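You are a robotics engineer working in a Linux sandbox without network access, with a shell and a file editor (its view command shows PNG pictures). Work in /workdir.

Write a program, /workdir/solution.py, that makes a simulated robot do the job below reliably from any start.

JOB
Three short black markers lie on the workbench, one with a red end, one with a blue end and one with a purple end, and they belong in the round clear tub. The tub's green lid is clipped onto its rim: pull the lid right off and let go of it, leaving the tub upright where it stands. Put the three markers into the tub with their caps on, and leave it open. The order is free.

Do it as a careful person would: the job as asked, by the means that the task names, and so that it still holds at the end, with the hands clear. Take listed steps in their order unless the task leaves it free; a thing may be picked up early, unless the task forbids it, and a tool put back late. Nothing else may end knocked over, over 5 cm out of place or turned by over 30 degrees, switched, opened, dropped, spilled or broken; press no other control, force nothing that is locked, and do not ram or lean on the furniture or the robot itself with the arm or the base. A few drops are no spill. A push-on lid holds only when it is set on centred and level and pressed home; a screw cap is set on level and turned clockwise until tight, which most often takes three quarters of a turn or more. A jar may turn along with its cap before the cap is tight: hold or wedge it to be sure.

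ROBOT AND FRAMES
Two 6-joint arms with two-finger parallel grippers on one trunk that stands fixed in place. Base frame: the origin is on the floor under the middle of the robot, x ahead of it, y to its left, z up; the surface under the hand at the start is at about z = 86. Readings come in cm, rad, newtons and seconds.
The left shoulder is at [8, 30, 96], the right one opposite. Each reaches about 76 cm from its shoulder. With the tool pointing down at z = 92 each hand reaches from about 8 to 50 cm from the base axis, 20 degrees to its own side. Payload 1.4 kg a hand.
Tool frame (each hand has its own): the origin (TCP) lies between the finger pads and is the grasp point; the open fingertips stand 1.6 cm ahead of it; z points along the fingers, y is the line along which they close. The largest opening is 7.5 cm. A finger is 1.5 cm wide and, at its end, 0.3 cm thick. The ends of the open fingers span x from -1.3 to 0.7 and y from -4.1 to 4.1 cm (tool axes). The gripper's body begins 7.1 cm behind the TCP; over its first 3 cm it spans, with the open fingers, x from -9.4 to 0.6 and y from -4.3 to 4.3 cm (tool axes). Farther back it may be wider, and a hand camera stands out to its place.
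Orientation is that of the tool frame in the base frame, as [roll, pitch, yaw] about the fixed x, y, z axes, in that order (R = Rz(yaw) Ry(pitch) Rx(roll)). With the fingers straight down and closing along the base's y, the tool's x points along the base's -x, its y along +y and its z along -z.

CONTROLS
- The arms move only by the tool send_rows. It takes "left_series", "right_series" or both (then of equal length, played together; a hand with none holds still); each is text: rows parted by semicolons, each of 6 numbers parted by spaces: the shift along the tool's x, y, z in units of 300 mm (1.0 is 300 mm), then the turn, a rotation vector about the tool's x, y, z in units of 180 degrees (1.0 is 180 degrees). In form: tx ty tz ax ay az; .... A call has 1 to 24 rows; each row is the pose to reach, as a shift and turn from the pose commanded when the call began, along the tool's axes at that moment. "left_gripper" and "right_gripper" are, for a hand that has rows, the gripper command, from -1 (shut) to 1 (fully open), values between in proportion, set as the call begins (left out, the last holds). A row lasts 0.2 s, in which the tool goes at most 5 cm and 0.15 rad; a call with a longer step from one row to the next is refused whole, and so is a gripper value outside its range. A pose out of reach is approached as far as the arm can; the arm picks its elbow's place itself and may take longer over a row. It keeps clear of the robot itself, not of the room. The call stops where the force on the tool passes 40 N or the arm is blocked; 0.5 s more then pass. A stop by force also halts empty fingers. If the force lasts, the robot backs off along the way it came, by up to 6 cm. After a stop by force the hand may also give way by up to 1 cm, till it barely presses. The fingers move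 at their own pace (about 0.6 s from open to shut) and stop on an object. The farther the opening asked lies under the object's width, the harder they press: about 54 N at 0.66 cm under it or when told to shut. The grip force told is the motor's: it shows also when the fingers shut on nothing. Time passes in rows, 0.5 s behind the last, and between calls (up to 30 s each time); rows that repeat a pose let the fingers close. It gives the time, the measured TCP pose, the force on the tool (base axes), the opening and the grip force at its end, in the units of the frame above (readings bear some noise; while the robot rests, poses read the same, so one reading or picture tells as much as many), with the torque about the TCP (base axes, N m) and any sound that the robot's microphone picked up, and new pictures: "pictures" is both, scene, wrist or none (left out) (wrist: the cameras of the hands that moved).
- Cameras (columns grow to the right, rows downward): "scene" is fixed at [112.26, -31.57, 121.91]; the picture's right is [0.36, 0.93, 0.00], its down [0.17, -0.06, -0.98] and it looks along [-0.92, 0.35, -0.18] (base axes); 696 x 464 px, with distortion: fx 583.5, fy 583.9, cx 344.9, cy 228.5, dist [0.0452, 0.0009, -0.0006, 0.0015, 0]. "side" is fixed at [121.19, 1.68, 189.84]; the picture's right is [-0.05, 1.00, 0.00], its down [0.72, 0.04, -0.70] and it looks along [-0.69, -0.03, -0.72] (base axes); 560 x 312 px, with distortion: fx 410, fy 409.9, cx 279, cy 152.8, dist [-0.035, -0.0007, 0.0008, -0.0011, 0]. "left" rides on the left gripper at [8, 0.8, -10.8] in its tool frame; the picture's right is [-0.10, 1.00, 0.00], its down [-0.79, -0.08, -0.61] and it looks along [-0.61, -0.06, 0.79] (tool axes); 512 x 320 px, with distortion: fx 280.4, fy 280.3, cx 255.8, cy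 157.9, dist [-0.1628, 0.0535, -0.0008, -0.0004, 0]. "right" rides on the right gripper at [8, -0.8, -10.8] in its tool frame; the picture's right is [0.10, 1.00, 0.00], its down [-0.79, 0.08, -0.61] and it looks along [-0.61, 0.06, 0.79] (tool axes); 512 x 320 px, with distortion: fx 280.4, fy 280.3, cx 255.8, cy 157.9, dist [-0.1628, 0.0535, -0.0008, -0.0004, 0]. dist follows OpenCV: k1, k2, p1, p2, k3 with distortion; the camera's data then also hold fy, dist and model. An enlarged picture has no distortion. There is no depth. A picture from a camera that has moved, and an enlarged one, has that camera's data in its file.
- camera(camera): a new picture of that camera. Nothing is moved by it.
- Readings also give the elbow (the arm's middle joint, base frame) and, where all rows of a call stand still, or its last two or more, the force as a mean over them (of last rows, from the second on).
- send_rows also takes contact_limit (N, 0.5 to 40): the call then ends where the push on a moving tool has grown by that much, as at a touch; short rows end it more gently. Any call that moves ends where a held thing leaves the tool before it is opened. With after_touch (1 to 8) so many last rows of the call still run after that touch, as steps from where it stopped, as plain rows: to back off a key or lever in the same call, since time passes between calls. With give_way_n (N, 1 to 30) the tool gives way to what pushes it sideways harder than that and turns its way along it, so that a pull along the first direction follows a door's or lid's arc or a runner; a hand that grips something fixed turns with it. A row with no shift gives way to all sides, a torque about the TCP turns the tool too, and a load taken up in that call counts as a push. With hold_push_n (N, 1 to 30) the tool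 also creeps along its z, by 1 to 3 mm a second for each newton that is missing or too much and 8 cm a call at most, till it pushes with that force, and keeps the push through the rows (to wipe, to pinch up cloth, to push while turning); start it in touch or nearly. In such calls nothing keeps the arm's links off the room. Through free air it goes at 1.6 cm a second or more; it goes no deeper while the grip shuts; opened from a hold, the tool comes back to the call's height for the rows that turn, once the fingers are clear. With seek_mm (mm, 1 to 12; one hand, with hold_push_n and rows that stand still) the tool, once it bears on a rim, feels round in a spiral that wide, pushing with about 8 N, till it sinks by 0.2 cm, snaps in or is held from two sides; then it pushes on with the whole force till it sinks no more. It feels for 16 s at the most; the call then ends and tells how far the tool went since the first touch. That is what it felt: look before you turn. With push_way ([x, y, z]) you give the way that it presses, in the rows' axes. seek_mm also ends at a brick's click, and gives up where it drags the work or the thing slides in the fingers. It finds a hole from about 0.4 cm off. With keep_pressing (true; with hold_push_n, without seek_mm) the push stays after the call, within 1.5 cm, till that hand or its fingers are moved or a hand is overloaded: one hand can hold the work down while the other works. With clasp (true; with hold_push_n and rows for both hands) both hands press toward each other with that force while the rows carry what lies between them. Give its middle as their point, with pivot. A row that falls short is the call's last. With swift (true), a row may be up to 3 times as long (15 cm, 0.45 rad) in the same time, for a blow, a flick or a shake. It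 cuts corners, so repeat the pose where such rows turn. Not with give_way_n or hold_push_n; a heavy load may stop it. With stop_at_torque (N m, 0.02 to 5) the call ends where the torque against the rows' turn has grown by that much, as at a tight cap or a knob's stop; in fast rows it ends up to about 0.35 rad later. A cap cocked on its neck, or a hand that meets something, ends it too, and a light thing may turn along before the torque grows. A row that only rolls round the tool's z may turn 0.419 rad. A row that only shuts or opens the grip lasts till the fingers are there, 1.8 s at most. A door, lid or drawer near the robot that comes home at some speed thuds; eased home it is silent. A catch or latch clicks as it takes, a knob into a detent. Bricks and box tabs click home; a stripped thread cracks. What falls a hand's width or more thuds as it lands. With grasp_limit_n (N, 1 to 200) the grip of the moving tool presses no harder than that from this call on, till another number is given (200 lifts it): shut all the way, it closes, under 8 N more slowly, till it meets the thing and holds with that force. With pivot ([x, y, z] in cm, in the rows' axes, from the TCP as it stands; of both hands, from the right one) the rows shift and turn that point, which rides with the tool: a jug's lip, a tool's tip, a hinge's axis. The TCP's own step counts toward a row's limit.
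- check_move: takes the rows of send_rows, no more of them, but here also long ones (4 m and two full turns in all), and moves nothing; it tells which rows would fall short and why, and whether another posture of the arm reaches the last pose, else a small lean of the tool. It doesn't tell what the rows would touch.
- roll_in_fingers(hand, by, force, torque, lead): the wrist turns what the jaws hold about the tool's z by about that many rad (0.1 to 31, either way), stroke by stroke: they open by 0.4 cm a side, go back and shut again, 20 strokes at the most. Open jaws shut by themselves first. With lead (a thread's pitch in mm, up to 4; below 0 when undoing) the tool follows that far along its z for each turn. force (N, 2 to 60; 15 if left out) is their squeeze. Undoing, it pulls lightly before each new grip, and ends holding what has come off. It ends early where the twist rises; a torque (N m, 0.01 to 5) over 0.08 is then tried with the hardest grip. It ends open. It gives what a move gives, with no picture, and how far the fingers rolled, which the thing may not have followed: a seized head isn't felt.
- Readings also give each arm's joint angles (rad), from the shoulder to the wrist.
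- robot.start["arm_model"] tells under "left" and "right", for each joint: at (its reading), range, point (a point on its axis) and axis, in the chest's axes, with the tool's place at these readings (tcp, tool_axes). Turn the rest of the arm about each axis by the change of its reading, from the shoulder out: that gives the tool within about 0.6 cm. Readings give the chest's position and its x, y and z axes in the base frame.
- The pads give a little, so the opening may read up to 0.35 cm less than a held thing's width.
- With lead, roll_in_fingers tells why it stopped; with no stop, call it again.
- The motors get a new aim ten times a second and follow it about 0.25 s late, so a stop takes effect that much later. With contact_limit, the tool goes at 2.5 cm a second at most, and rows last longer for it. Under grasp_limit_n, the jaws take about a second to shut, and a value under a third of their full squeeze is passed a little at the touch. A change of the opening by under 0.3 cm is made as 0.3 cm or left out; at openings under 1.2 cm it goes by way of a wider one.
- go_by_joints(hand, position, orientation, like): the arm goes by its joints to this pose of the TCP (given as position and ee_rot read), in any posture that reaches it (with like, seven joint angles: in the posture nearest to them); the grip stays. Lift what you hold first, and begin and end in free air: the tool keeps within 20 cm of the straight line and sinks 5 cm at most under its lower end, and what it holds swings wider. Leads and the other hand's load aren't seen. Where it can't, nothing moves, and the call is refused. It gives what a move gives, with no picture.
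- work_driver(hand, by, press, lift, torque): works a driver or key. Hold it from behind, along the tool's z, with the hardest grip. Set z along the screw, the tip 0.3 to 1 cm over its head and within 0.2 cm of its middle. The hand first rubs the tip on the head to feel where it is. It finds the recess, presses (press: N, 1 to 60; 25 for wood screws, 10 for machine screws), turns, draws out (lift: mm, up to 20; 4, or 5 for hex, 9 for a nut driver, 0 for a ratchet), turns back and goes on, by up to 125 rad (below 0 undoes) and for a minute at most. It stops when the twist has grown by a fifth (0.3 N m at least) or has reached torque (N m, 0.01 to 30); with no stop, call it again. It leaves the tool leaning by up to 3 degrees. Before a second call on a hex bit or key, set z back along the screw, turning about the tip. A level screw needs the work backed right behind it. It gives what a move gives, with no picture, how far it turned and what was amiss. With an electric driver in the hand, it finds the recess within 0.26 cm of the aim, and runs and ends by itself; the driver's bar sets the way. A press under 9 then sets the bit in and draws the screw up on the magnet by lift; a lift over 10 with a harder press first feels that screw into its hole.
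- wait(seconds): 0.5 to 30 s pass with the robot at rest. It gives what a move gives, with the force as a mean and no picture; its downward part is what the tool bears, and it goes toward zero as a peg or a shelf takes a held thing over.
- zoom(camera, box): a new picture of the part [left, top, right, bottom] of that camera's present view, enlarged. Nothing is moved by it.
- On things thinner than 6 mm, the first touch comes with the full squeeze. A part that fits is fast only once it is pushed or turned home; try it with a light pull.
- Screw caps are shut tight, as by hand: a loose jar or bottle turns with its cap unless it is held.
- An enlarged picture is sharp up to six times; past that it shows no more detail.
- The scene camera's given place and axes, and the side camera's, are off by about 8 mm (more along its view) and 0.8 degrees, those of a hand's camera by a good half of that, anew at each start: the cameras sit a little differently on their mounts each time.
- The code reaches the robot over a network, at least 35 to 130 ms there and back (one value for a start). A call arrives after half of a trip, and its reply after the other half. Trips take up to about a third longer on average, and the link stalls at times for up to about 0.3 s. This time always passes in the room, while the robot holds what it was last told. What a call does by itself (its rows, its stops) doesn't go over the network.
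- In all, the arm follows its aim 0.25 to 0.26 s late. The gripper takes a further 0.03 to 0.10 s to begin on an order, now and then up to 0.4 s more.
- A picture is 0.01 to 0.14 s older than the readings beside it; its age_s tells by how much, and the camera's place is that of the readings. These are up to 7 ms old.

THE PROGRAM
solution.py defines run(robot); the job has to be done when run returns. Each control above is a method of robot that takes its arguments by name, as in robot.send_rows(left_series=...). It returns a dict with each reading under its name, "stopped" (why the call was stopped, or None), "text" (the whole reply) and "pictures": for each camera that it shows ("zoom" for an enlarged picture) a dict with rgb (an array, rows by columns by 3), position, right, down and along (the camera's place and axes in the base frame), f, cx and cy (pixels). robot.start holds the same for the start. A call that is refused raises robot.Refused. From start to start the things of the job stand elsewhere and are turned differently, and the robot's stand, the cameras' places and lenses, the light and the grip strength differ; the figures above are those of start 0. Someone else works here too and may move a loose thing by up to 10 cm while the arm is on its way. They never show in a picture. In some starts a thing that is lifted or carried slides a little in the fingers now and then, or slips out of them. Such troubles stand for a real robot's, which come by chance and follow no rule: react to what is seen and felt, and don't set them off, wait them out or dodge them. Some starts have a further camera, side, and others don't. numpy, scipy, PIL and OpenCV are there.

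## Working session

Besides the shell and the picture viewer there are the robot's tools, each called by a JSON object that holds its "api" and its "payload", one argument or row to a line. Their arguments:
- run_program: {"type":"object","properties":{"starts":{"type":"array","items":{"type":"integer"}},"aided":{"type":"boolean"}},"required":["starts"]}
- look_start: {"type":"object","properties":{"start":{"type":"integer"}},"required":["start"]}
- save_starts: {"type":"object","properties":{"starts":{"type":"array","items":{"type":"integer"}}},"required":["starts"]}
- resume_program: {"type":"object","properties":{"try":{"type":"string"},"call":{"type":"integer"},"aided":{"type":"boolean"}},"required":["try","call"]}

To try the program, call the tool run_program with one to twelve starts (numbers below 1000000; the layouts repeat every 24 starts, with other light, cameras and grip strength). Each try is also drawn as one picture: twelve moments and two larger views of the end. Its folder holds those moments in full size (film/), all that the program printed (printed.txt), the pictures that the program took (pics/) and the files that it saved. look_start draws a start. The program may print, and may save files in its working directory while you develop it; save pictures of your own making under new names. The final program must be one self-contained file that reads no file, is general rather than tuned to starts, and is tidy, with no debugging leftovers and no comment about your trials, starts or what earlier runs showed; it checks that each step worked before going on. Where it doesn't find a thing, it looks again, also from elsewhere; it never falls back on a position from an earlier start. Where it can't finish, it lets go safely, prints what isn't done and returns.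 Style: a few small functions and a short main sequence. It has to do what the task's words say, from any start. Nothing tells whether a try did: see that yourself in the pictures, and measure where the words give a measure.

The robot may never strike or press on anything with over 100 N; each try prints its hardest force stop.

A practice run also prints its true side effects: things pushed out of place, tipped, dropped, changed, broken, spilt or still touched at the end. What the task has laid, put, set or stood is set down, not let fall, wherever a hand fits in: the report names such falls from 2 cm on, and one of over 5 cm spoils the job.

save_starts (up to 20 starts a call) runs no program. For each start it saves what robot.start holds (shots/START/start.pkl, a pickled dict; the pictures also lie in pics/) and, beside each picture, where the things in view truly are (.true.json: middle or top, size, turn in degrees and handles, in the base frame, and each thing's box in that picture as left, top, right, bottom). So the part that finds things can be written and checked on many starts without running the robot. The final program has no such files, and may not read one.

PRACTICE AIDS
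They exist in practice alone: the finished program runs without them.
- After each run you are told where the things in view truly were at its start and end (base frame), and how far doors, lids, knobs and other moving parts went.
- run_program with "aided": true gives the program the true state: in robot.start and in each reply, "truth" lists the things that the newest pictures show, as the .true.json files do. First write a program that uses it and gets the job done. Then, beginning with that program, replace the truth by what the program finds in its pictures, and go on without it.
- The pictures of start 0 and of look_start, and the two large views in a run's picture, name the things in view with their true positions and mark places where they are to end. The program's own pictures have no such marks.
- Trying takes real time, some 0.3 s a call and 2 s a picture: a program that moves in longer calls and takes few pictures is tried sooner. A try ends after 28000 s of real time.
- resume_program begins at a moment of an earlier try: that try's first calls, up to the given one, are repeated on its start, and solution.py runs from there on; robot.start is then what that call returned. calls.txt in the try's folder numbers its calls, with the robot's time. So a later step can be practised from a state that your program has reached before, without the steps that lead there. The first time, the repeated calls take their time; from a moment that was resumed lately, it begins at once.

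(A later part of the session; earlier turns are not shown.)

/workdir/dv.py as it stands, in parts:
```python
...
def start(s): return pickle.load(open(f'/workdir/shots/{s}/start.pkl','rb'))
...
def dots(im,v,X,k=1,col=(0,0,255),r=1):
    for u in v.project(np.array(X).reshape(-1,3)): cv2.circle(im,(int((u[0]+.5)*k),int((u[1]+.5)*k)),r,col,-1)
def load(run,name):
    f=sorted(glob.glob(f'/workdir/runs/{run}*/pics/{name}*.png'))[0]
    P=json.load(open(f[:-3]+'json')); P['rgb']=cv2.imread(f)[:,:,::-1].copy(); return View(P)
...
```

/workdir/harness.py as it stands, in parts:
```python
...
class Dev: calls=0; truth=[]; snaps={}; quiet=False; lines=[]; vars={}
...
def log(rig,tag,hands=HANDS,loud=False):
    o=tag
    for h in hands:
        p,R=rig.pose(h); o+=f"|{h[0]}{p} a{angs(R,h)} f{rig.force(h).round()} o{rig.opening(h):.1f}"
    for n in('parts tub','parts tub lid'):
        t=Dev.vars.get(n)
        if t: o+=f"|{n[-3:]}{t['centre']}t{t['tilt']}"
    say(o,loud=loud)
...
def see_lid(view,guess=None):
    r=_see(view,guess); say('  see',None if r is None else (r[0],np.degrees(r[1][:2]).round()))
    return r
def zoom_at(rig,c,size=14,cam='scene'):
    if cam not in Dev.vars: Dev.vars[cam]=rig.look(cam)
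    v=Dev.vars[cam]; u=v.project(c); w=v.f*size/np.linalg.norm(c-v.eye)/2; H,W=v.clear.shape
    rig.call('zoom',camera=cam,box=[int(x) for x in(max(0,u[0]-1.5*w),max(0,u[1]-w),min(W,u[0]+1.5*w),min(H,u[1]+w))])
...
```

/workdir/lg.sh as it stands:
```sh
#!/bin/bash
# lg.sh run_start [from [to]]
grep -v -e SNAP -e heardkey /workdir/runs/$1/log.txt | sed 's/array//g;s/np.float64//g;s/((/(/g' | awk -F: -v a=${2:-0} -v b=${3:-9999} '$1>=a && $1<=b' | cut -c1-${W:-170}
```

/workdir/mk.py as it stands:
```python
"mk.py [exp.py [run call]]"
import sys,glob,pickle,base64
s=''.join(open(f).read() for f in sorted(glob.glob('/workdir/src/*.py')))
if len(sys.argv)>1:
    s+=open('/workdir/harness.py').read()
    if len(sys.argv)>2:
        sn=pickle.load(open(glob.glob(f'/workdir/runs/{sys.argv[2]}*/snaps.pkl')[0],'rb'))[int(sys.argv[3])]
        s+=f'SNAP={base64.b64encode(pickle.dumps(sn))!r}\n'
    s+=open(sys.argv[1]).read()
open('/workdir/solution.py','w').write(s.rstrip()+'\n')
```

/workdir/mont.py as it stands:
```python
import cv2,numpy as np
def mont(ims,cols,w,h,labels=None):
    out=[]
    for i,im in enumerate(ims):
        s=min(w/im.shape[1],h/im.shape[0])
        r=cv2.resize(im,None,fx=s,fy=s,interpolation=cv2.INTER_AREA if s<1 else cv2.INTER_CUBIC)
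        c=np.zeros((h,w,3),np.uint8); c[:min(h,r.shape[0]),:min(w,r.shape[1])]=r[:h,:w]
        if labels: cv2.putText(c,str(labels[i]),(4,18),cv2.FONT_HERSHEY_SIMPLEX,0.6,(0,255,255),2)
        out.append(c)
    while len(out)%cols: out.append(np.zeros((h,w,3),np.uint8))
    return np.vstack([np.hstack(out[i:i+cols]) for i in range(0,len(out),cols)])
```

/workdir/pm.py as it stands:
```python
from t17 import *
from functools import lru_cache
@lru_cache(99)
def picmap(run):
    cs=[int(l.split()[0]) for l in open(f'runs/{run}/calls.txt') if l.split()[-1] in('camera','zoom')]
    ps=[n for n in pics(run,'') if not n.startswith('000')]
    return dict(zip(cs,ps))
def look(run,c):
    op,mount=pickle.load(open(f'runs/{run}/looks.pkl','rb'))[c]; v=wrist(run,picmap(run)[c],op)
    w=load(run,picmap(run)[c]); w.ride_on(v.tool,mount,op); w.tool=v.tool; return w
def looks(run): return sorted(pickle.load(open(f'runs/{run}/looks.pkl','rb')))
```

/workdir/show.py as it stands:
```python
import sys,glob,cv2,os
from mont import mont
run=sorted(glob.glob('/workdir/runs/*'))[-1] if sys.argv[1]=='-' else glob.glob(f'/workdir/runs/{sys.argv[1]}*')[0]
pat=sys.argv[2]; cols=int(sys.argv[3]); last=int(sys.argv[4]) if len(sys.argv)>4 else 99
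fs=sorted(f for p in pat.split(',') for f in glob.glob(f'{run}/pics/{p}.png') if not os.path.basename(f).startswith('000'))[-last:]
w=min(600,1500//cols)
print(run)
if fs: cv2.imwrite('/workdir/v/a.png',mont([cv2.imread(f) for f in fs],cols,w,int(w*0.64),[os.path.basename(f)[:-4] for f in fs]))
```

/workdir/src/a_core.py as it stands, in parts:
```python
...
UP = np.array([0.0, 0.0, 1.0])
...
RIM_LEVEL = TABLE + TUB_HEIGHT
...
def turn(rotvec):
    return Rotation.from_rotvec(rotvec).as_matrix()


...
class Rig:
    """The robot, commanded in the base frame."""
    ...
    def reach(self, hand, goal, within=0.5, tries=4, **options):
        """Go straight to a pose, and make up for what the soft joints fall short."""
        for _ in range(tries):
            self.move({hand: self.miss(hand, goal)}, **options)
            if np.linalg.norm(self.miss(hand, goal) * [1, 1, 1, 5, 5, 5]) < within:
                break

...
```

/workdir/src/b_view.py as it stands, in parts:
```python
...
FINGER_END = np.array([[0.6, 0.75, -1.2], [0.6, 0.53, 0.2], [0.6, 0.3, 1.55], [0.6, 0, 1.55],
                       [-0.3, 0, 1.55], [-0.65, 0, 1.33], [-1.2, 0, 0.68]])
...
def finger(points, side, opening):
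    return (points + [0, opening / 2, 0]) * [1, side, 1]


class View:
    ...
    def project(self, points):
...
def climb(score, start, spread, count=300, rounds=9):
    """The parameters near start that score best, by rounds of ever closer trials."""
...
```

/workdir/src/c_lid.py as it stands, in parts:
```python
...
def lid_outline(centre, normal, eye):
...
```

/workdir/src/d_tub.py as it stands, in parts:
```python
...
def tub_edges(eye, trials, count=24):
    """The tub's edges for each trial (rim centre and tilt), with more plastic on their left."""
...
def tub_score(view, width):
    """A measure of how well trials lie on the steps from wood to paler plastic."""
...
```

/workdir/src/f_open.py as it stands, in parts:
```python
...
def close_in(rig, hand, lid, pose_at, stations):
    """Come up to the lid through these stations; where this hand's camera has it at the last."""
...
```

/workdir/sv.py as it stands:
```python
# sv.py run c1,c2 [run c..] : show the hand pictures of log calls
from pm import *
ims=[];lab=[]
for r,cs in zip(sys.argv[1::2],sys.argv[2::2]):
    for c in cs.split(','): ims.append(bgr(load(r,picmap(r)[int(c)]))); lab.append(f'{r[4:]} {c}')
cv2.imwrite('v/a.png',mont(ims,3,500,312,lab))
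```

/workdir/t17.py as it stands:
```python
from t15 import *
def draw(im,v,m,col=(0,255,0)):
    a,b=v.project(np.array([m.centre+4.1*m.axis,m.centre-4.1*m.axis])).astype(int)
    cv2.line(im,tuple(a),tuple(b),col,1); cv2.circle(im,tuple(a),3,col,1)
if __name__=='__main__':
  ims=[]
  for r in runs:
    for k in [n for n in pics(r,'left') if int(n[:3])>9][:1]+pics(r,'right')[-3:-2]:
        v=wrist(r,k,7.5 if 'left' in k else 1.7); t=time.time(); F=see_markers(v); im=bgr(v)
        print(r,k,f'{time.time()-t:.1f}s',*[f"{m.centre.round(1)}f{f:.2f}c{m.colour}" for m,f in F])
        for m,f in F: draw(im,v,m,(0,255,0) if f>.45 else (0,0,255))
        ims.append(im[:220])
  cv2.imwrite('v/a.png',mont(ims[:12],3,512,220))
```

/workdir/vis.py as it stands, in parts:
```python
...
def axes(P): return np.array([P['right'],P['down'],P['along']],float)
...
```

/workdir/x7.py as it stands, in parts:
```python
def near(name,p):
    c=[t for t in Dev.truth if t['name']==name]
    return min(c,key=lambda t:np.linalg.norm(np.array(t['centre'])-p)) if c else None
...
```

View /workdir/v/a.png

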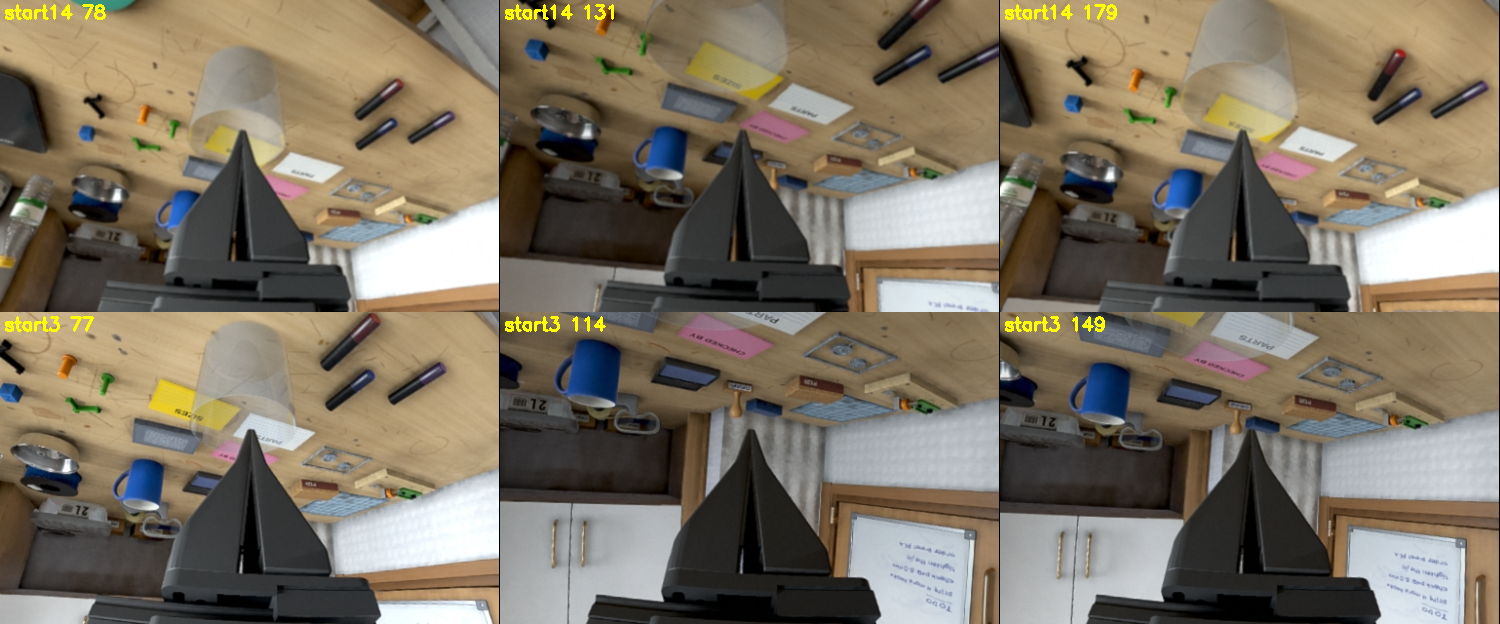

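```bash
cd /workdir && cat > t29.py <<'E'
from pm import *
def fit_all(view,guess,radius):
    coarse, fine = tub_score(view, 4), tub_score(view, 2)
    shifts = np.mgrid[-radius:radius:0.5, -radius:radius:0.5, 0:1].reshape(3, -1).T
    spread, fits = np.array([0.5, 0.5, 0.6, 0.03, 0.03]), []
    for nod in np.outer([-0.09, -0.03, 0.03, 0.09], view.axes[0]):
        rims = view.eye + (np.r_[guess[:2], RIM_LEVEL] + shifts - view.eye) @ turn(nod).T
        trials = np.c_[rims, np.tile(nod[:2], (len(rims), 1))]
        rough = climb(coarse, trials[coarse(trials).argmax()], spread, 150, 6)
        fits.append(climb(fine, rough, spread / 2, 150, 10))
    return np.array(fits),fine(np.array(fits))
if __name__=='__main__':
  ims=[]
  for r,c,g in (('033_start14',78,[53.1,-13.9]),('033_start14',179,[53.1,-13.9]),('033_start3',77,[59.9,-9.1])):
    v=look(r,c); F,S=fit_all(v,np.array(g),13); print(np.c_[F[:,:3],np.degrees(F[:,3:]),S])
    b=F[S.argmax()]; im=bgr(v,3); dots(im,v,tub_edges(v.eye,b[None]),3); u=v.project(b[:3]-5*UP)*3
    y0=int(max(0,u[1]-250)); x0=int(u[0]-250); ims.append(im[y0:y0+500,x0:x0+500])
  cv2.imwrite('v/a.png',np.hstack(ims))
E
python t29.py
```

```text
[[ 52.33 -14.7   98.86   0.9   -5.75   0.44]
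 [ 53.63 -14.36  97.25  -0.24   0.12   0.52]
 [ 55.31 -13.83  95.24   0.89   0.55   0.54]
 [ 56.05 -13.63  94.28  -0.09   3.6    0.55]]
[[ 59.32  -9.1   99.31   1.9   -7.74   0.27]
 [ 54.15 -14.59  96.79   0.87  -0.11   0.44]
 [ 54.58 -14.5   97.18   2.08   1.63   0.42]
 [ 65.6   -5.18  92.55  -8.57   3.82   0.29]]
[[59.25 -9.71 98.81  1.51 -5.44  0.52]
 [60.56 -8.77 97.39 -2.73 -1.84  0.54]
 [61.17 -9.34 96.89  1.8  -0.33  0.46]
 [63.05 -8.28 94.51 -1.88  3.5   0.49]]
```

View /workdir/v/a.png

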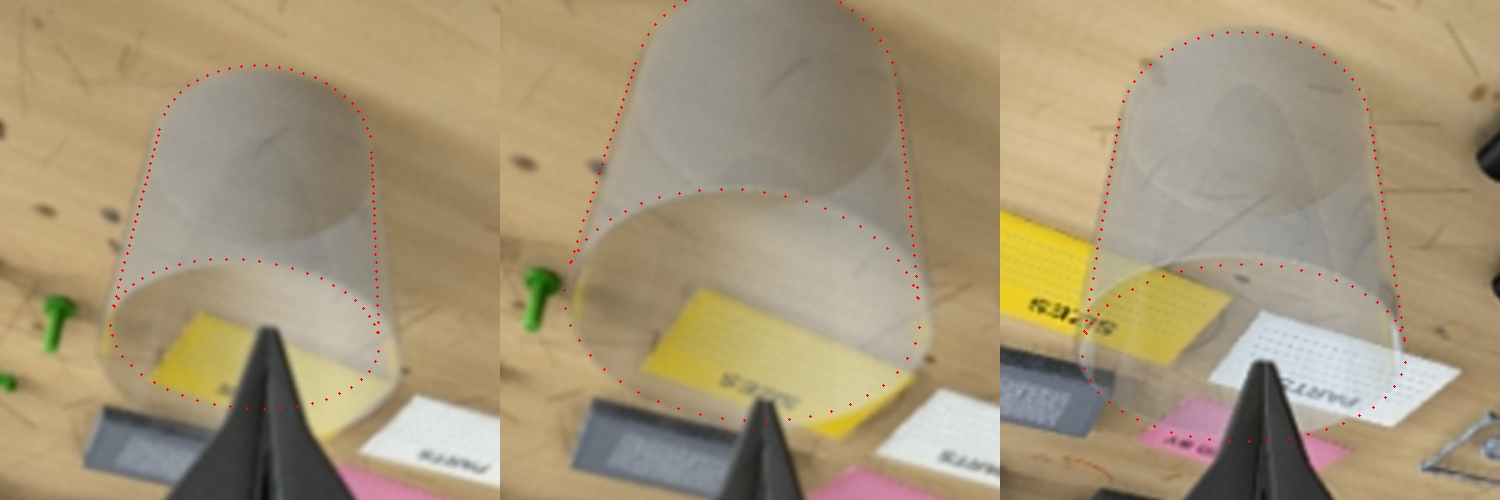

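```bash
cd /workdir && cat > t30.py <<'E'
import re,glob,numpy as np
for r in sorted(glob.glob('runs/03[23]*')):
    L=open(r+'/log.txt').read().replace('array','').replace('np.float64','').split('\n'); o=r[5:]+' lid:'
    held=None;far=[];near=[]
    lids=[l for l in L if re.match(r'\d+: +see \(',l)]
    for l in lids[1:4]+lids[-3:-1]:
        v=[float(x) for x in re.findall(r'-?\d+\.?\d*',l.split('see')[1])]; o+=f' {v[2]+.25:.1f}({v[3]:.0f},{v[4]:.0f})'
    for l in L:
        c=l.split(':')[0]
        if 'see_held' in l: held=c
        if 'see_tub' in l and 'None' not in l:
            v=np.array([float(x) for x in re.findall(r'-?\d+\.?\d*',l.split('see_tub')[1])])
            (near if held==c else far).append(f'{v[2]:.1f}/{v[0]-v[3]:.1f}')
    print(o);print('   far',*far[:8]);print('   near',*near[:10])
E
python t30.py
```

```text
032_start15 lid: 95.5(3,2) 96.5(1,0) 96.5(1,0) 95.7(2,1) 95.8(2,1)
   far 96.0/-0.1 95.9/-0.1 95.8/0.0 96.0/-0.1 95.9/-0.1 96.0/-0.1 95.7/0.0 95.9/-0.1
   near 95.8/0.4 96.2/0.4
032_start3 lid: 97.2(-1,2) 95.8(0,3) 96.0(-0,3) 97.3(2,2) 97.0(-0,1)
   far 97.5/0.3 97.1/0.9 97.0/0.8 97.0/0.9 96.9/0.9 96.8/0.9 97.1/0.9 96.9/1.0
   near 97.1/0.7 97.0/0.6
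032_start6 lid: 96.3(1,1) 96.0(1,5) 96.5(1,-0) 96.3(2,1) 96.2(3,2)
   far 96.2/0.6 96.2/0.6 96.3/0.7 96.2/0.6
   near 96.5/0.4 96.8/0.2 96.5/0.4 96.8/0.2 96.6/0.4 96.8/0.3
032_start9 lid: 96.2(1,3) 96.0(1,1) 96.0(0,2) 95.8(1,2) 95.8(2,3)
   far 96.3/0.2 96.0/0.3 96.0/0.4 96.4/0.2 96.3/0.3
   near 96.5/0.3 96.6/0.1 96.4/0.3 96.7/0.2 96.5/0.3 96.6/0.2
033_start1 lid: 97.5(1,-2) 98.2(-7,-1) 98.0(-7,-1) 99.2(-1,8) 99.0(-2,7)
   far
   near
033_start11 lid: 97.2(-2,0) 96.5(-1,2) 96.8(-2,1) 96.8(-1,2) 97.2(-1,2)
   far 97.3/1.1 97.3/0.8 97.5/0.7 97.5/0.8 97.2/0.9 97.4/0.8
   near 97.3/0.5 97.3/0.3 97.3/0.6 97.3/0.3 97.3/0.5 97.2/0.3
033_start14 lid: 97.0(0,1) 96.0(1,3) 96.5(1,1) 96.7(2,0) 96.8(1,0)
   far 94.3/2.9 98.5/4.0 96.2/1.2 98.5/25.3
   near 97.3/0.2 94.6/1.6 97.3/0.1 98.4/6.8 96.9/8.4 99.4/20.7
033_start15 lid: 95.5(3,2) 96.5(1,0) 96.5(1,-0) 97.2(-2,0) 95.7(2,1)
   far 95.8/0.2 96.0/0.0 95.8/0.1 95.9/0.0 96.1/-0.2 96.0/-0.1 95.6/0.2 96.1/-0.1
   near 95.8/1.3 96.5/0.3 96.1/0.6 95.7/0.7 96.5/0.3 95.7/0.4 96.5/0.2
033_start21 lid: 96.2(1,1) 96.5(1,1) 96.5(1,1) 97.8(-3,1) 96.3(0,0)
   far 94.3/1.7 96.4/0.2 94.4/1.6 96.4/0.3 96.1/0.6 96.4/0.1
   near 96.7/0.3 97.0/0.2 96.6/0.4 96.8/0.2 96.5/0.5 96.9/0.2 97.0/0.1
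033_start3 lid: 97.2(-1,2) 96.5(-1,4) 96.0(-0,2) 97.3(2,1) 97.0(-0,1)
   far 98.6/-0.4 94.8/7.2 93.0/5.2 97.5/0.5 97.1/1.0 97.3/1.0 97.2/0.9 96.8/5.7
   near 93.9/10.5 97.6/1.7 97.1/1.1 97.3/0.9 97.3/0.8 97.4/0.4 97.1/0.8 97.3/0.7 97.3/0.5 93.8/9.5
```

```bash
cd /workdir && W=200 ./lg.sh 033_start1 12 112 | cut -c1-175 | sed 's/ m\[[^]]*\]//' | head -80
```

```text
12: mount_error [-0.5 0.3 0.4]
13: see ([48.7 -17.4 97.3]) ([1 0]))
14:|r[37.1 -20.6 107.2] a[17 69 -0] f[-3 -2 -3] o0.0|tub[49.6 -17.3 91.5]t0|lid[49.6 -17.3 96.7]t0
15: see ([49.7 -15.5 97.2]) ([1 -2]))
16:|r[29.8 -33.6 104.1] a[0 74 0] f[2 0 3] o0.0|tub[49.6 -17.3 91.5]t0|lid[49.6 -17.3 96.7]t0
17: free_spot [42.2 -34.2 86 ]
19:|r[46.8 -28.1 102.8] a[77 31 1] f[-1 -0 1] o7.5|tub[49.6 -17.3 91.5]t0|lid[49.6 -17.3 96.7]t0
20: see ([50.5 -17 98 ]) ([-7 -1]))
21:|r[48.1 -25.7 101.6] a[78 29 -2] f[1 -2 0] o7.5|tub[49.6 -17.3 91.5]t0|lid[49.6 -17.3 96.7]t0
22: see ([50.5 -16.9 97.8]) ([-7 -1]))
24:|r[49.5 -24.6 95.1] a[77 28 -3] f[-1 0 1] o7.5|tub[49.6 -17.3 91.5]t0|lid[49.6 -17.3 96.7]t0
25:|r[49.9 -22.6 95.1] a[78 28 -2] f[5 -2 0] o7.5|tub[49.9 -16.3 91.5]t0|lid[49.9 -16.3 96.7]t0
26:|l[48.3 -0.6 103 ] a[-96 -1 0] f[1 0 0] o0.0|tub[50.0 -16.3 91.5]t0|lid[50.0 -16.3 96.7]t0
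27: see ([48.5 -16.4 97.5]) ([1 1]))
28:|l[45.8 -6.2 97.5] a[-96 -0 1] f[2 0 2] o4.5|tub[50.0 -16.3 91.5]t0|lid[50.0 -16.3 96.7]t0
29: see ([49.4 -17.1 97.6]) ([1 0]))
33:|l[50.5 -9 96 ] a[-96 -3 1] f[8 -3 -3] o0.0|tub[50.0 -16.3 91.5]t0|lid[50.0 -16.3 96.7]t0
35:|l[50.7 -9.9 96 ] a[-95 -3 2] f[-2 5 -0] o0.0|tub[50.2 -16.7 91.6]t2|lid[50.1 -16.9 96.8]t2
45: setback: the tub is not between the hands
46:|l[45.2 -10.3 96.6] a[-108 -3 0] f[5 -2 -3] o0.0|tub[54.4 -15.1 91.9]t6|lid[54.3 -14.6 97.1]t6
47:|l[45.1 -10.2 101.8] a[-109 -2 2] f[1 -0 -4] o0.0|tub[53.6 -13.1 94.2]t16|lid[54.3 -14.4 99.2]t16
49:|l[31.4 32.1 103.1] a[-0 71 -0] f[2 0 1] o0.0|tub[54.1 -13.6 91.8]t4|lid[53.9 -13.3 97.0]t4
50:|r[50.7 -23.3 97.8] a[78 21 -11] f[-5 3 -1] o7.5|tub[53.5 -13.9 91.5]t0|lid[53.5 -13.9 96.7]t0
51:|r[51 -23.2 102.4] a[78 21 -11] f[0 -1 -2] o7.5|tub[53.5 -13.9 91.5]t0|lid[53.5 -13.9 96.7]t0
53:|r[31.2 -32.2 103.3] a[-0 72 0] f[-0 1 2] o7.5|tub[53.5 -13.9 91.5]t0|lid[53.5 -13.9 96.7]t0
55:|r[38.5 -19 106.9] a[18 70 -0] f[4 -1 2] o0.0|tub[53.5 -13.9 91.5]t0|lid[53.5 -13.9 96.7]t0
56: see ([62.9 -4.7 89.5]) ([-3 -21]))
57: see ([52.4 -13.7 97 ]) ([1 -0]))
58:|r[40.7 -17.7 106.6] a[21 70 0] f[-8 -2 -5] o0.0|tub[53.5 -13.9 91.5]t0|lid[53.5 -13.9 96.7]t0
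59: see ([53.9 -11.9 97.3]) ([-3 -2]))
61:|r[29.7 -30 103.9] a[0 75 -0] f[-1 1 1] o0.0|tub[53.5 -13.9 91.5]t0|lid[53.5 -13.9 96.7]t0
62: free_spot [45.5 -39 86 ]
64:|r[51.7 -24.3 102.6] a[80 29 1] f[3 -1 -0] o7.5|tub[53.5 -13.9 91.5]t0|lid[53.5 -13.9 96.7]t0
65: see ([54.4 -13.5 98.1]) ([-7 -2]))
66:|r[52.1 -22.4 101.5] a[78 28 -2] f[6 -2 1] o7.5|tub[53.5 -13.9 91.5]t0|lid[53.5 -13.9 96.7]t0
67: see ([54.2 -13.5 98.1]) ([-7 -1]))
69:|r[53.3 -21.4 95.2] a[77 28 -3] f[-7 1 -1] o7.5|tub[53.5 -13.9 91.5]t0|lid[53.5 -13.9 96.7]t0
71:|r[53.6 -19.4 95.3] a[78 28 -3] f[-4 1 -2] o7.5|tub[53.9 -13.2 91.5]t0|lid[53.9 -13.2 96.7]t0
72:|l[51.5 2.8 103.1] a[-90 -0 1] f[-4 1 2] o0.0|tub[53.9 -13.2 91.5]t0|lid[53.9 -13.2 96.7]t0
73: see ([53.2 -14.3 97.2]) ([0 1]))
74:|l[50.1 -4.3 96.4] a[-90 -1 2] f[-2 2 1] o4.5|tub[53.9 -13.2 91.5]t0|lid[53.9 -13.2 96.7]t0
75: see ([53.3 -13.6 97.9]) ([1 2]))
77:|l[54 -5.6 96 ] a[-90 -5 1] f[-4 2 2] o0.0|tub[53.9 -13.2 91.5]t0|lid[53.9 -13.2 96.7]t0
79:|l[54.3 -6.7 96 ] a[-89 -5 0] f[8 -0 -2] o0.0|tub[54.4 -13.8 91.5]t0|lid[54.4 -13.8 96.7]t0
86: heard: pop
90:|l[54 0.3 96.2] a[-91 -2 1] f[4 -1 -2] o2.6|tub[54.6 -14.0 91.5]t0|lid[54.6 -14.0 96.8]t0
91:|l[53.8 0.4 102 ] a[-91 -2 2] f[0 -0 -2] o2.6|tub[54.6 -14.0 91.5]t0|lid[54.6 -14.0 96.8]t0
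92:|l[31.1 32.1 103.9] a[-2 73 -0] f[2 -1 2] o2.6|tub[54.6 -14.0 91.5]t0|lid[54.6 -14.0 96.8]t0
95:|r[42.1 -22.8 102.8] a[54 12 -0] f[-2 2 -1] o0.0|tub[54.6 -14.0 91.5]t0|lid[54.6 -14.0 96.8]t0
96: see ([53.6 -13.9 98.2]) ([-6 3]))
98:|r[44.7 -19.5 99 ] a[55 15 -3] f[1 -2 -4] o4.5|tub[54.6 -14.0 91.5]t0|lid[54.6 -14.0 96.8]t0
99: see ([53.2 -13.6 98.1]) ([-7 2]))
101:|r[48.3 -20.5 98.5] a[55 14 -2] f[-4 2 1] o3.2|tub[54.6 -14.0 91.5]t0|lid[54.6 -14.0 96.8]t0
104:|r[49.8 -18.5 98.6] a[54 14 -2] f[3 -0 -1] o3.2|tub[55.2 -13.2 91.5]t0|lid[55.2 -13.1 96.8]t0
106:|r[49.8 -18.1 101.1] a[54 14 -3] f[3 -0 -1] o3.2|tub[55.2 -13.1 91.5]t0|lid[55.6 -12.6 97.2]t6
107: grip right 0.0 40.2
108: grip right 3.19 0.1
108: setback: the fingers missed the lid's edge
109:|r[47.1 -21 101.5] a[54 14 -3] f[4 0 -1] o3.2|tub[55.2 -13.1 91.5]t0|lid[55.6 -12.6 97.2]t6
111:|r[30.6 -32.4 102.9] a[-3 73 -1] f[2 2 2] o3.2|tub[55.2 -13.1 91.5]t0|lid[55.6 -12.6 97.2]t6
```

View /workdir/runs/033_start1/film.png

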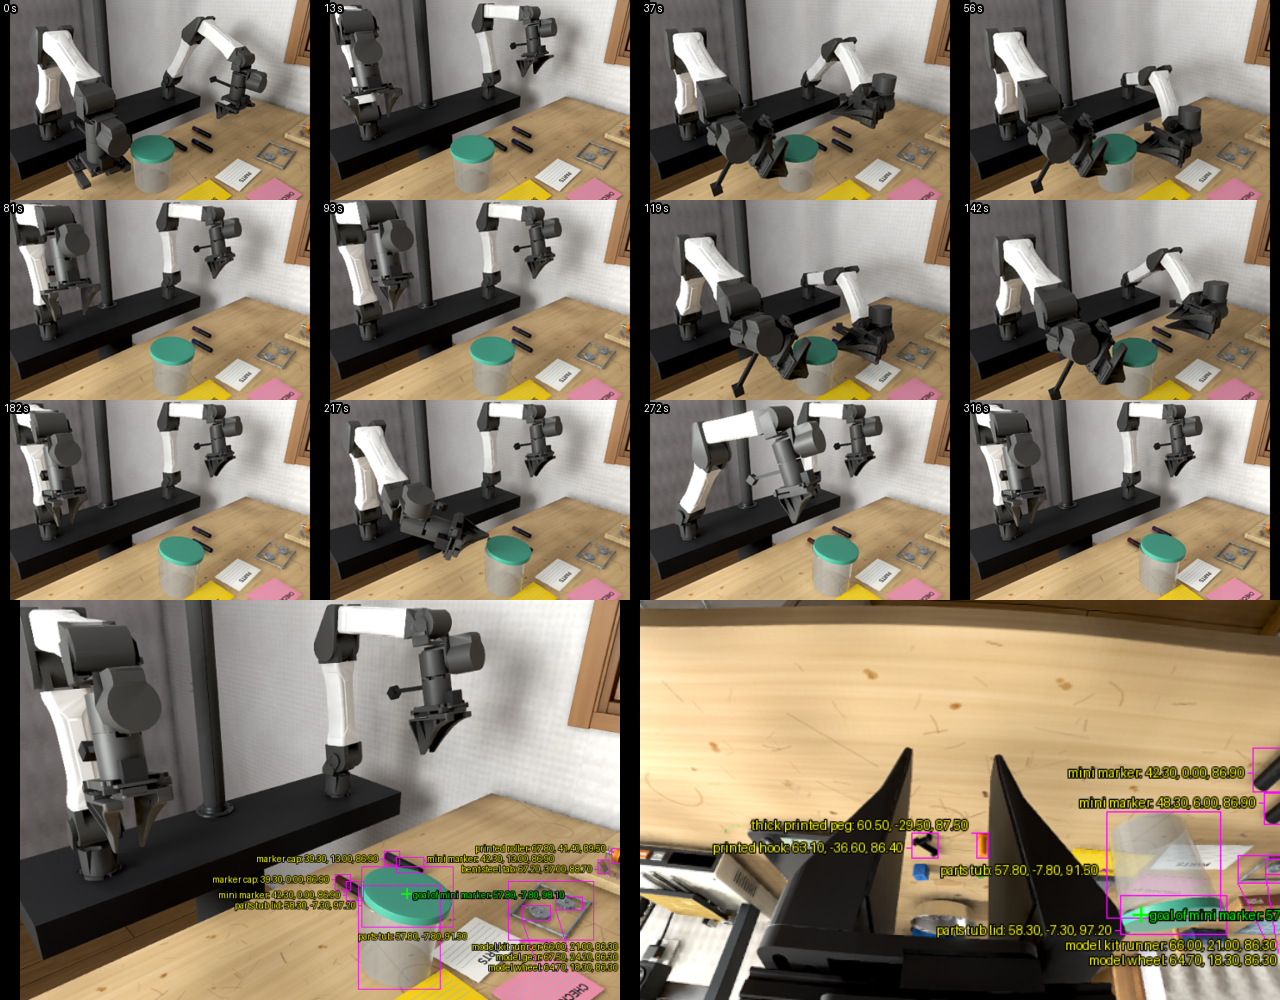

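```bash
cd /workdir; cat > t31.py <<'E'
from pm import *
ims=[];lab=[]
for r,cs in zip(sys.argv[1::2],sys.argv[2::2]):
    for c in cs.split(','):
        v=look(r,int(c)); L=see_lid(v); im=bgr(v)
        if L:
            dots(im,v,lid_outline(L[0],L[1],v.eye)); p,R=v.tool; print(c,L[0],np.degrees(L[1][:2]),'in tool',(L[0]-p)@R)
        op=pickle.load(open(f'runs/{r}/looks.pkl','rb'))[int(c)][0]; p,R=v.tool
        for s in(-1,1): dots(im,v,p+finger(FINGER_END,s,op)@R.T,col=(0,255,0))
        ims.append(im); lab.append(f'{r[4:]} {c}')
cv2.imwrite('v/a.png',mont(ims,3,512,320,lab))
E
python t31.py 033_start1 22,29,75,96,99,125; grep mount runs/033_start1/log.txt
```

```text
22 [ 50.5  -16.94  97.83] [-7.19 -0.53] in tool [-0.92 -0.58  9.75]
29 [ 49.35 -17.09  97.58] [1.32 0.22] in tool [-4.64 -0.06 10.45]
75 [ 53.31 -13.62  97.89] [0.65 2.21] in tool [-3.09 -1.49  9.26]
96 [ 53.57 -13.9   98.15] [-6.28  2.72] in tool [-4.13 -1.57 14.55]
99 [ 53.2  -13.63  98.13] [-6.53  2.38] in tool [-3.56  1.39  9.61]
6: mount_error [0 0.3 0.2]
8: mount_error [-0 0.3 0.1]
10: mount_error [-0.5 0.3 0.4]
12: mount_error [-0.5 0.3 0.4]Traceback (most recent call last):
  File "/workdir/t31.py", line 5, in <module>
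    v=look(r,int(c)); L=see_lid(v); im=bgr(v)
  File "/workdir/pm.py", line 9, in look
    op,mount=pickle.load(open(f'runs/{run}/looks.pkl','rb'))[c]; v=wrist(run,picmap(run)[c],op)
             ~~~~~~~~~~~~~~~~~~~~~~~~~~~~~~~~~~~~~~~~~~~~~~~^^^
KeyError: 125
```

View /workdir/v/a.png

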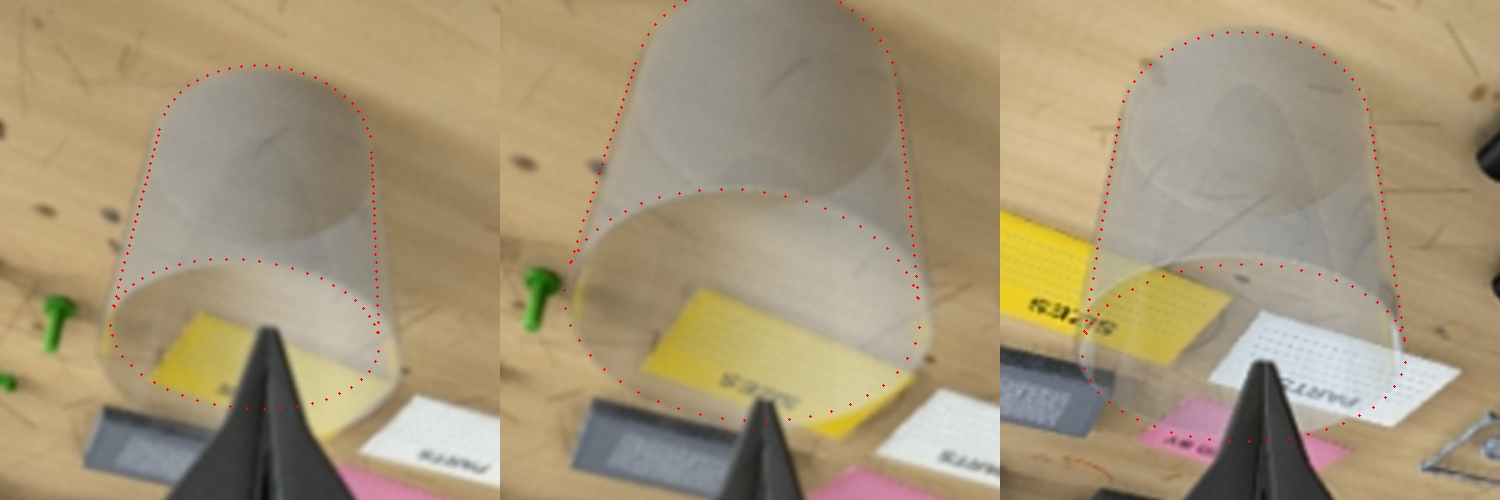

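```bash
cd /workdir && python t31.py 033_start1 22,29,75,96,99 033_start21 $(grep -a ' see (' runs/033_start21/log.txt | tail -2 | head -1 | cut -d: -f1) >/dev/null;  W=200 ./lg.sh 033_start1 112 184 | cut -c1-175 | sed 's/ m\[[^]]*\]//;s/ f\[[^]]*\]//' | grep -e see -e 'o3.2' -e grip -e heard | head -40
```

```text
114: see ([55.8 -10.9 98 ]) ([3 4]))
120: see ([54.3 -12.4 98.6]) ([-3 8]))
122: see ([54.4 -12.1 98.5]) ([-2 8]))
131: grip right 0.0 23.1
132: grip right 3.19 0.0
133:|r[47.9 -18.8 102 ] a[49 17 -3] o3.2|tub[56.0 -11.5 91.5]t0|lid[56.6 -11.0 97.2]t6
135:|r[30.4 -32.3 102.9] a[-3 72 -1] o3.2|tub[56.0 -11.5 91.5]t0|lid[56.6 -11.0 97.2]t6
138: see ([56.7 -9.3 97.9]) ([4 4]))
144: see ([55.1 -10.8 98.6]) ([-2 8]))
146: see ([55.3 -10.5 98.5]) ([-1 7]))
148:|r[50 -16.9 99.6] a[49 17 -2] o3.2|tub[56.0 -11.5 91.5]t0|lid[56.6 -11.0 97.2]t6
149:|r[51.8 -15.2 99.4] a[50 17 -2] o3.2|tub[57.0 -10.2 91.5]t0|lid[57.5 -9.7 97.2]t6
151:|r[51.8 -14.4 102.2] a[49 16 -3] o3.2|tub[57.1 -9.8 91.5]t0|lid[57.6 -9.3 97.2]t6
152: grip right 0.0 0.2
153: grip right 3.19 0.0
154:|r[48.9 -17.1 102.6] a[49 17 -3] o3.2|tub[57.1 -9.8 91.5]t0|lid[57.6 -9.3 97.2]t6
156:|r[30.2 -32.5 102.8] a[-3 73 -1] o3.2|tub[57.1 -9.8 91.5]t0|lid[57.6 -9.3 97.2]t6
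159: see ([57.8 -7.7 97.9]) ([4 4]))
166: see ([56.3 -9.4 98.9]) ([-1 8]))
169: see ([56.9 -9.1 98.7]) ([-2 7]))
172: see ([56.5 -8.9 98.5]) ([-1 7]))
180: grip right 0.0 36.2
181: grip right 3.19 0.1
182:|r[50.2 -15.7 102.3] a[49 17 -2] o3.2|tub[57.8 -7.8 91.5]t0|lid[58.3 -7.3 97.2]t6
184:|r[30.3 -32.4 102.8] a[-4 73 -1] o3.2|tub[57.8 -7.8 91.5]t0|lid[58.3 -7.3 97.2]t6
```

View /workdir/v/a.png

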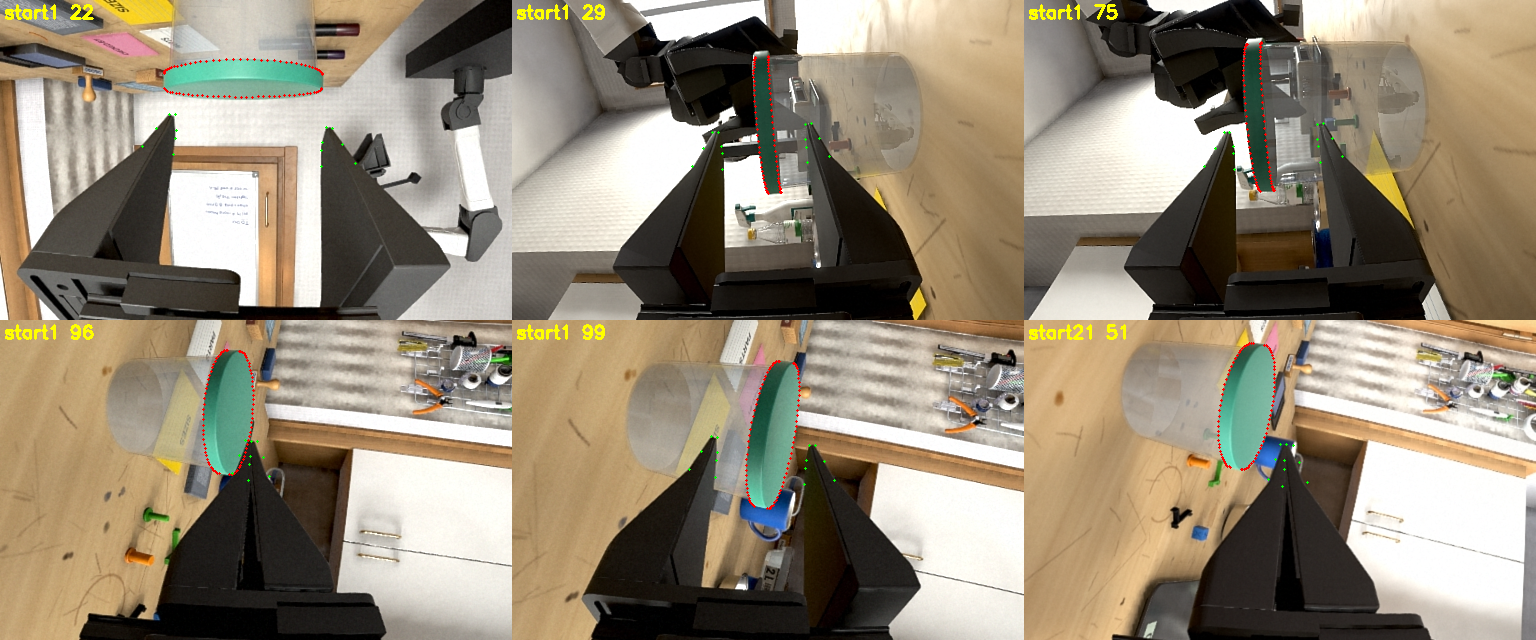

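```bash
cd /workdir
python - <<'E'
s=open('/workdir/mk.py').read()
s=s.replace("""    if len(sys.argv)>2:
""","""    if len(sys.argv)>2 and sys.argv[2][0]=='S':
        st=pickle.load(open(f'/workdir/shots/{sys.argv[2][1:]}/start.pkl','rb')); sn=dict(arm_model=st['arm_model'],cams=list(st['pictures']),calls=int(sys.argv[3]))
        s+=f'SNAP={base64.b64encode(pickle.dumps(sn))!r}\\n'
    elif len(sys.argv)>2:
""")
open('/workdir/mk.py','w').write(s)
open('/workdir/harness.py','a').write('''def rebuild(robot):
    s=pickle.loads(base64.b64decode(SNAP))
    class R: start=dict(robot.start,arm_model=s['arm_model'],pictures={c:0 for c in s['cams']})
    R.start.setdefault('chest position',[0,0,96]); rig=Rig(R); rig.robot=robot; Dev.calls=s['calls']; return rig
''')
E
cat > x11.py <<'E'
def run(robot):
    rig=rebuild(robot); rig.mount={'left':np.array([0,.3,.15]),'right':np.array([-.5,.3,.4])}; rig.lid_loose=True
    lid=(np.array([54.2,-13.5,98.1]),UP); pinching=partial(pinching_pose,55)
    lid = close_in(rig, "right", lid, pinching, ((7, 6, 4, 0), (3, 1, 4, 4.5)))
    rig.reach("right", pinching(lid, 1.5), pace=0.8, within=0.2, opening=3.2)
    rig.reach("right", pinching(lid, -1.0), pace=0.5, within=0.3, tries=3)
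    c=np.array([53,-16.5,97.5])
    zoom_at(rig,c,7)
    for k in (.3,.5,.65,.8,1):
        rig.reach("right", pinching(lid, -1-.4*k, 2.4*k), pace=0.5, tries=1); zoom_at(rig,c,7); log(rig,'z',['right'])
E
python mk.py x11.py S1 92; sed -n 90,94p runs/033_start1/calls.txt
```

```text
90 140.1 s send_rows
91 141.7 s send_rows
92 147.1 s send_rows
93 148.6 s send_rows
94 153.4 s send_rows
```

{"api": "resume_program", "payload": {
  "try": "033_start1",
  "call": 93,
  "aided": true
}}

```text
start 1: the program ran to its end; ended at 167 s after 18 calls; force stops 0; side effects: tub/cap is still touched; picture: runs/034_start1/film.png
truly, at the start (base frame, cm): parts tub middle [49.6, -17.3, 91.5], turned 46.0 degrees; mini marker middle [42.3, 0.0, 86.9], turned -90.0 degrees; mini marker middle [48.3, 6.0, 86.9], turned -90.0 degrees; mini marker middle [42.3, 13.0, 86.9], turned -90.0 degrees; marker cap middle [39.3, 13.0, 86.9], turned -90.0 degrees; parts tub lid middle [49.6, -17.3, 96.7], turned 46.0 degrees; thick printed peg middle [60.5, -29.5, 87.5], turned -90.0 degrees; printed peg middle [62.0, -24.5, 87.5], turned -90.0 degrees; printed hook middle [63.1, -36.6, 86.4], turned -140.0 degrees; marker cap middle [45.3, 6.0, 86.9], turned -90.0 degrees; model gear middle [67.5, 24.2, 86.3], turned -84.0 degrees; model kit runner middle [66.0, 21.0, 86.3], turned -84.0 degrees; bent steel tab middle [67.2, 37.0, 88.7], turned to 40.0 degrees (shut -20.0, open 70.0); model wheel middle [64.7, 18.3, 86.3], turned -84.0 degrees; index card middle [63.0, -11.5, 86.1], turned -94.0 degrees; marker cap middle [39.3, 0.0, 86.9], turned -90.0 degrees
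truly, at the end (base frame, cm): parts tub middle [55.2, -13.3, 91.5], turned 144.0 degrees; mini marker middle [42.3, 0.0, 86.9], turned -90.0 degrees; mini marker middle [48.3, 6.0, 86.9], turned -90.0 degrees; mini marker middle [42.3, 13.0, 86.9], turned -90.0 degrees; parts tub lid middle [55.3, -13.0, 97.6], turned 140.0 degrees; printed peg middle [62.0, -24.5, 87.5], turned -90.0 degrees; thick printed peg middle [60.5, -29.5, 87.5], turned -90.0 degrees; index card middle [64.0, -11.4, 86.1], turned -91.0 degrees; marker cap middle [39.3, 0.0, 86.9], turned -90.0 degrees; printed hook middle [70.1, -27.9, 86.4], turned -65.0 degrees; printed hook middle [63.1, -36.6, 86.4], turned -140.0 degrees; marker cap middle [39.3, 13.0, 86.9], turned -90.0 degrees; printed base plate middle [73.5, -13.5, 86.6], turned -86.0 degrees; marker cap middle [45.3, 6.0, 86.9], turned -90.0 degrees; index card middle [63.5, 3.5, 86.1], turned -87.0 degrees; printed test cube middle [71.0, -38.5, 87.0], turned -75.0 degrees
truly, parts that move: bent steel tab turns from -20 (shut) to 70 (open) degrees: 40 at the start, 40 to 40 on the way, 40 at the end; bench scale tare button slides from 0 (shut) to 2 (open) mm: -0 at the start, -0 to -0 on the way, -0 at the end
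```

```bash
cd /workdir && ./lg.sh 034_start1 | sed 's/ m\[[^]]*\]//' | grep -v ': z' | cut -c1-150; python show.py 034 '*zoom' 3
```

```text
93:|r[43.2 -22.7 105 ] a[55 14 -0] f[4 -1 0] o0.0|tub[54.6 -14.0 91.5]t0|lid[54.6 -14.0 96.8]t0
94: see ([53.9 -14.1 98.1]) ([-7 3]))
95:|r[45.1 -20 98.6] a[54 15 -2] f[1 -1 2] o4.5|tub[54.6 -14.0 91.5]t0|lid[54.6 -14.0 96.8]t0
96: see ([53.1 -13.7 98 ]) ([-6 2]))
97:|r[48.2 -20.6 98.3] a[54 14 -3] f[-4 1 0] o3.2|tub[54.6 -14.0 91.5]t0|lid[54.6 -14.0 96.8]t0
98:|r[49.9 -18.6 98.7] a[54 14 -3] f[-4 -1 0] o3.2|tub[55.1 -13.4 91.5]t0|lid[55.1 -13.3 96.8]t0
101:|r[49.8 -18.3 98.9] a[55 15 -2] f[0 -0 -2] o3.2|tub[55.2 -13.3 91.5]t0|lid[55.2 -13.2 96.8]t0
103:|r[49.7 -18.3 100 ] a[54 14 -3] f[2 -1 -3] o3.2|tub[55.2 -13.3 91.5]t0|lid[55.2 -13.2 97.3]t7
105:|r[49.7 -18.3 99.8] a[54 14 -3] f[-0 -0 -3] o3.2|tub[55.2 -13.3 91.5]t0|lid[55.2 -13.1 97.2]t6
107:|r[49.7 -18.2 100.3] a[54 14 -3] f[1 1 -3] o3.2|tub[55.2 -13.3 91.5]t0|lid[55.3 -13.1 97.4]t8
109:|r[49.8 -18.1 100.8] a[54 14 -3] f[0 -0 -2] o3.2|tub[55.2 -13.3 91.5]t0|lid[55.3 -13.0 97.6]t11
/workdir/runs/034_start1
```

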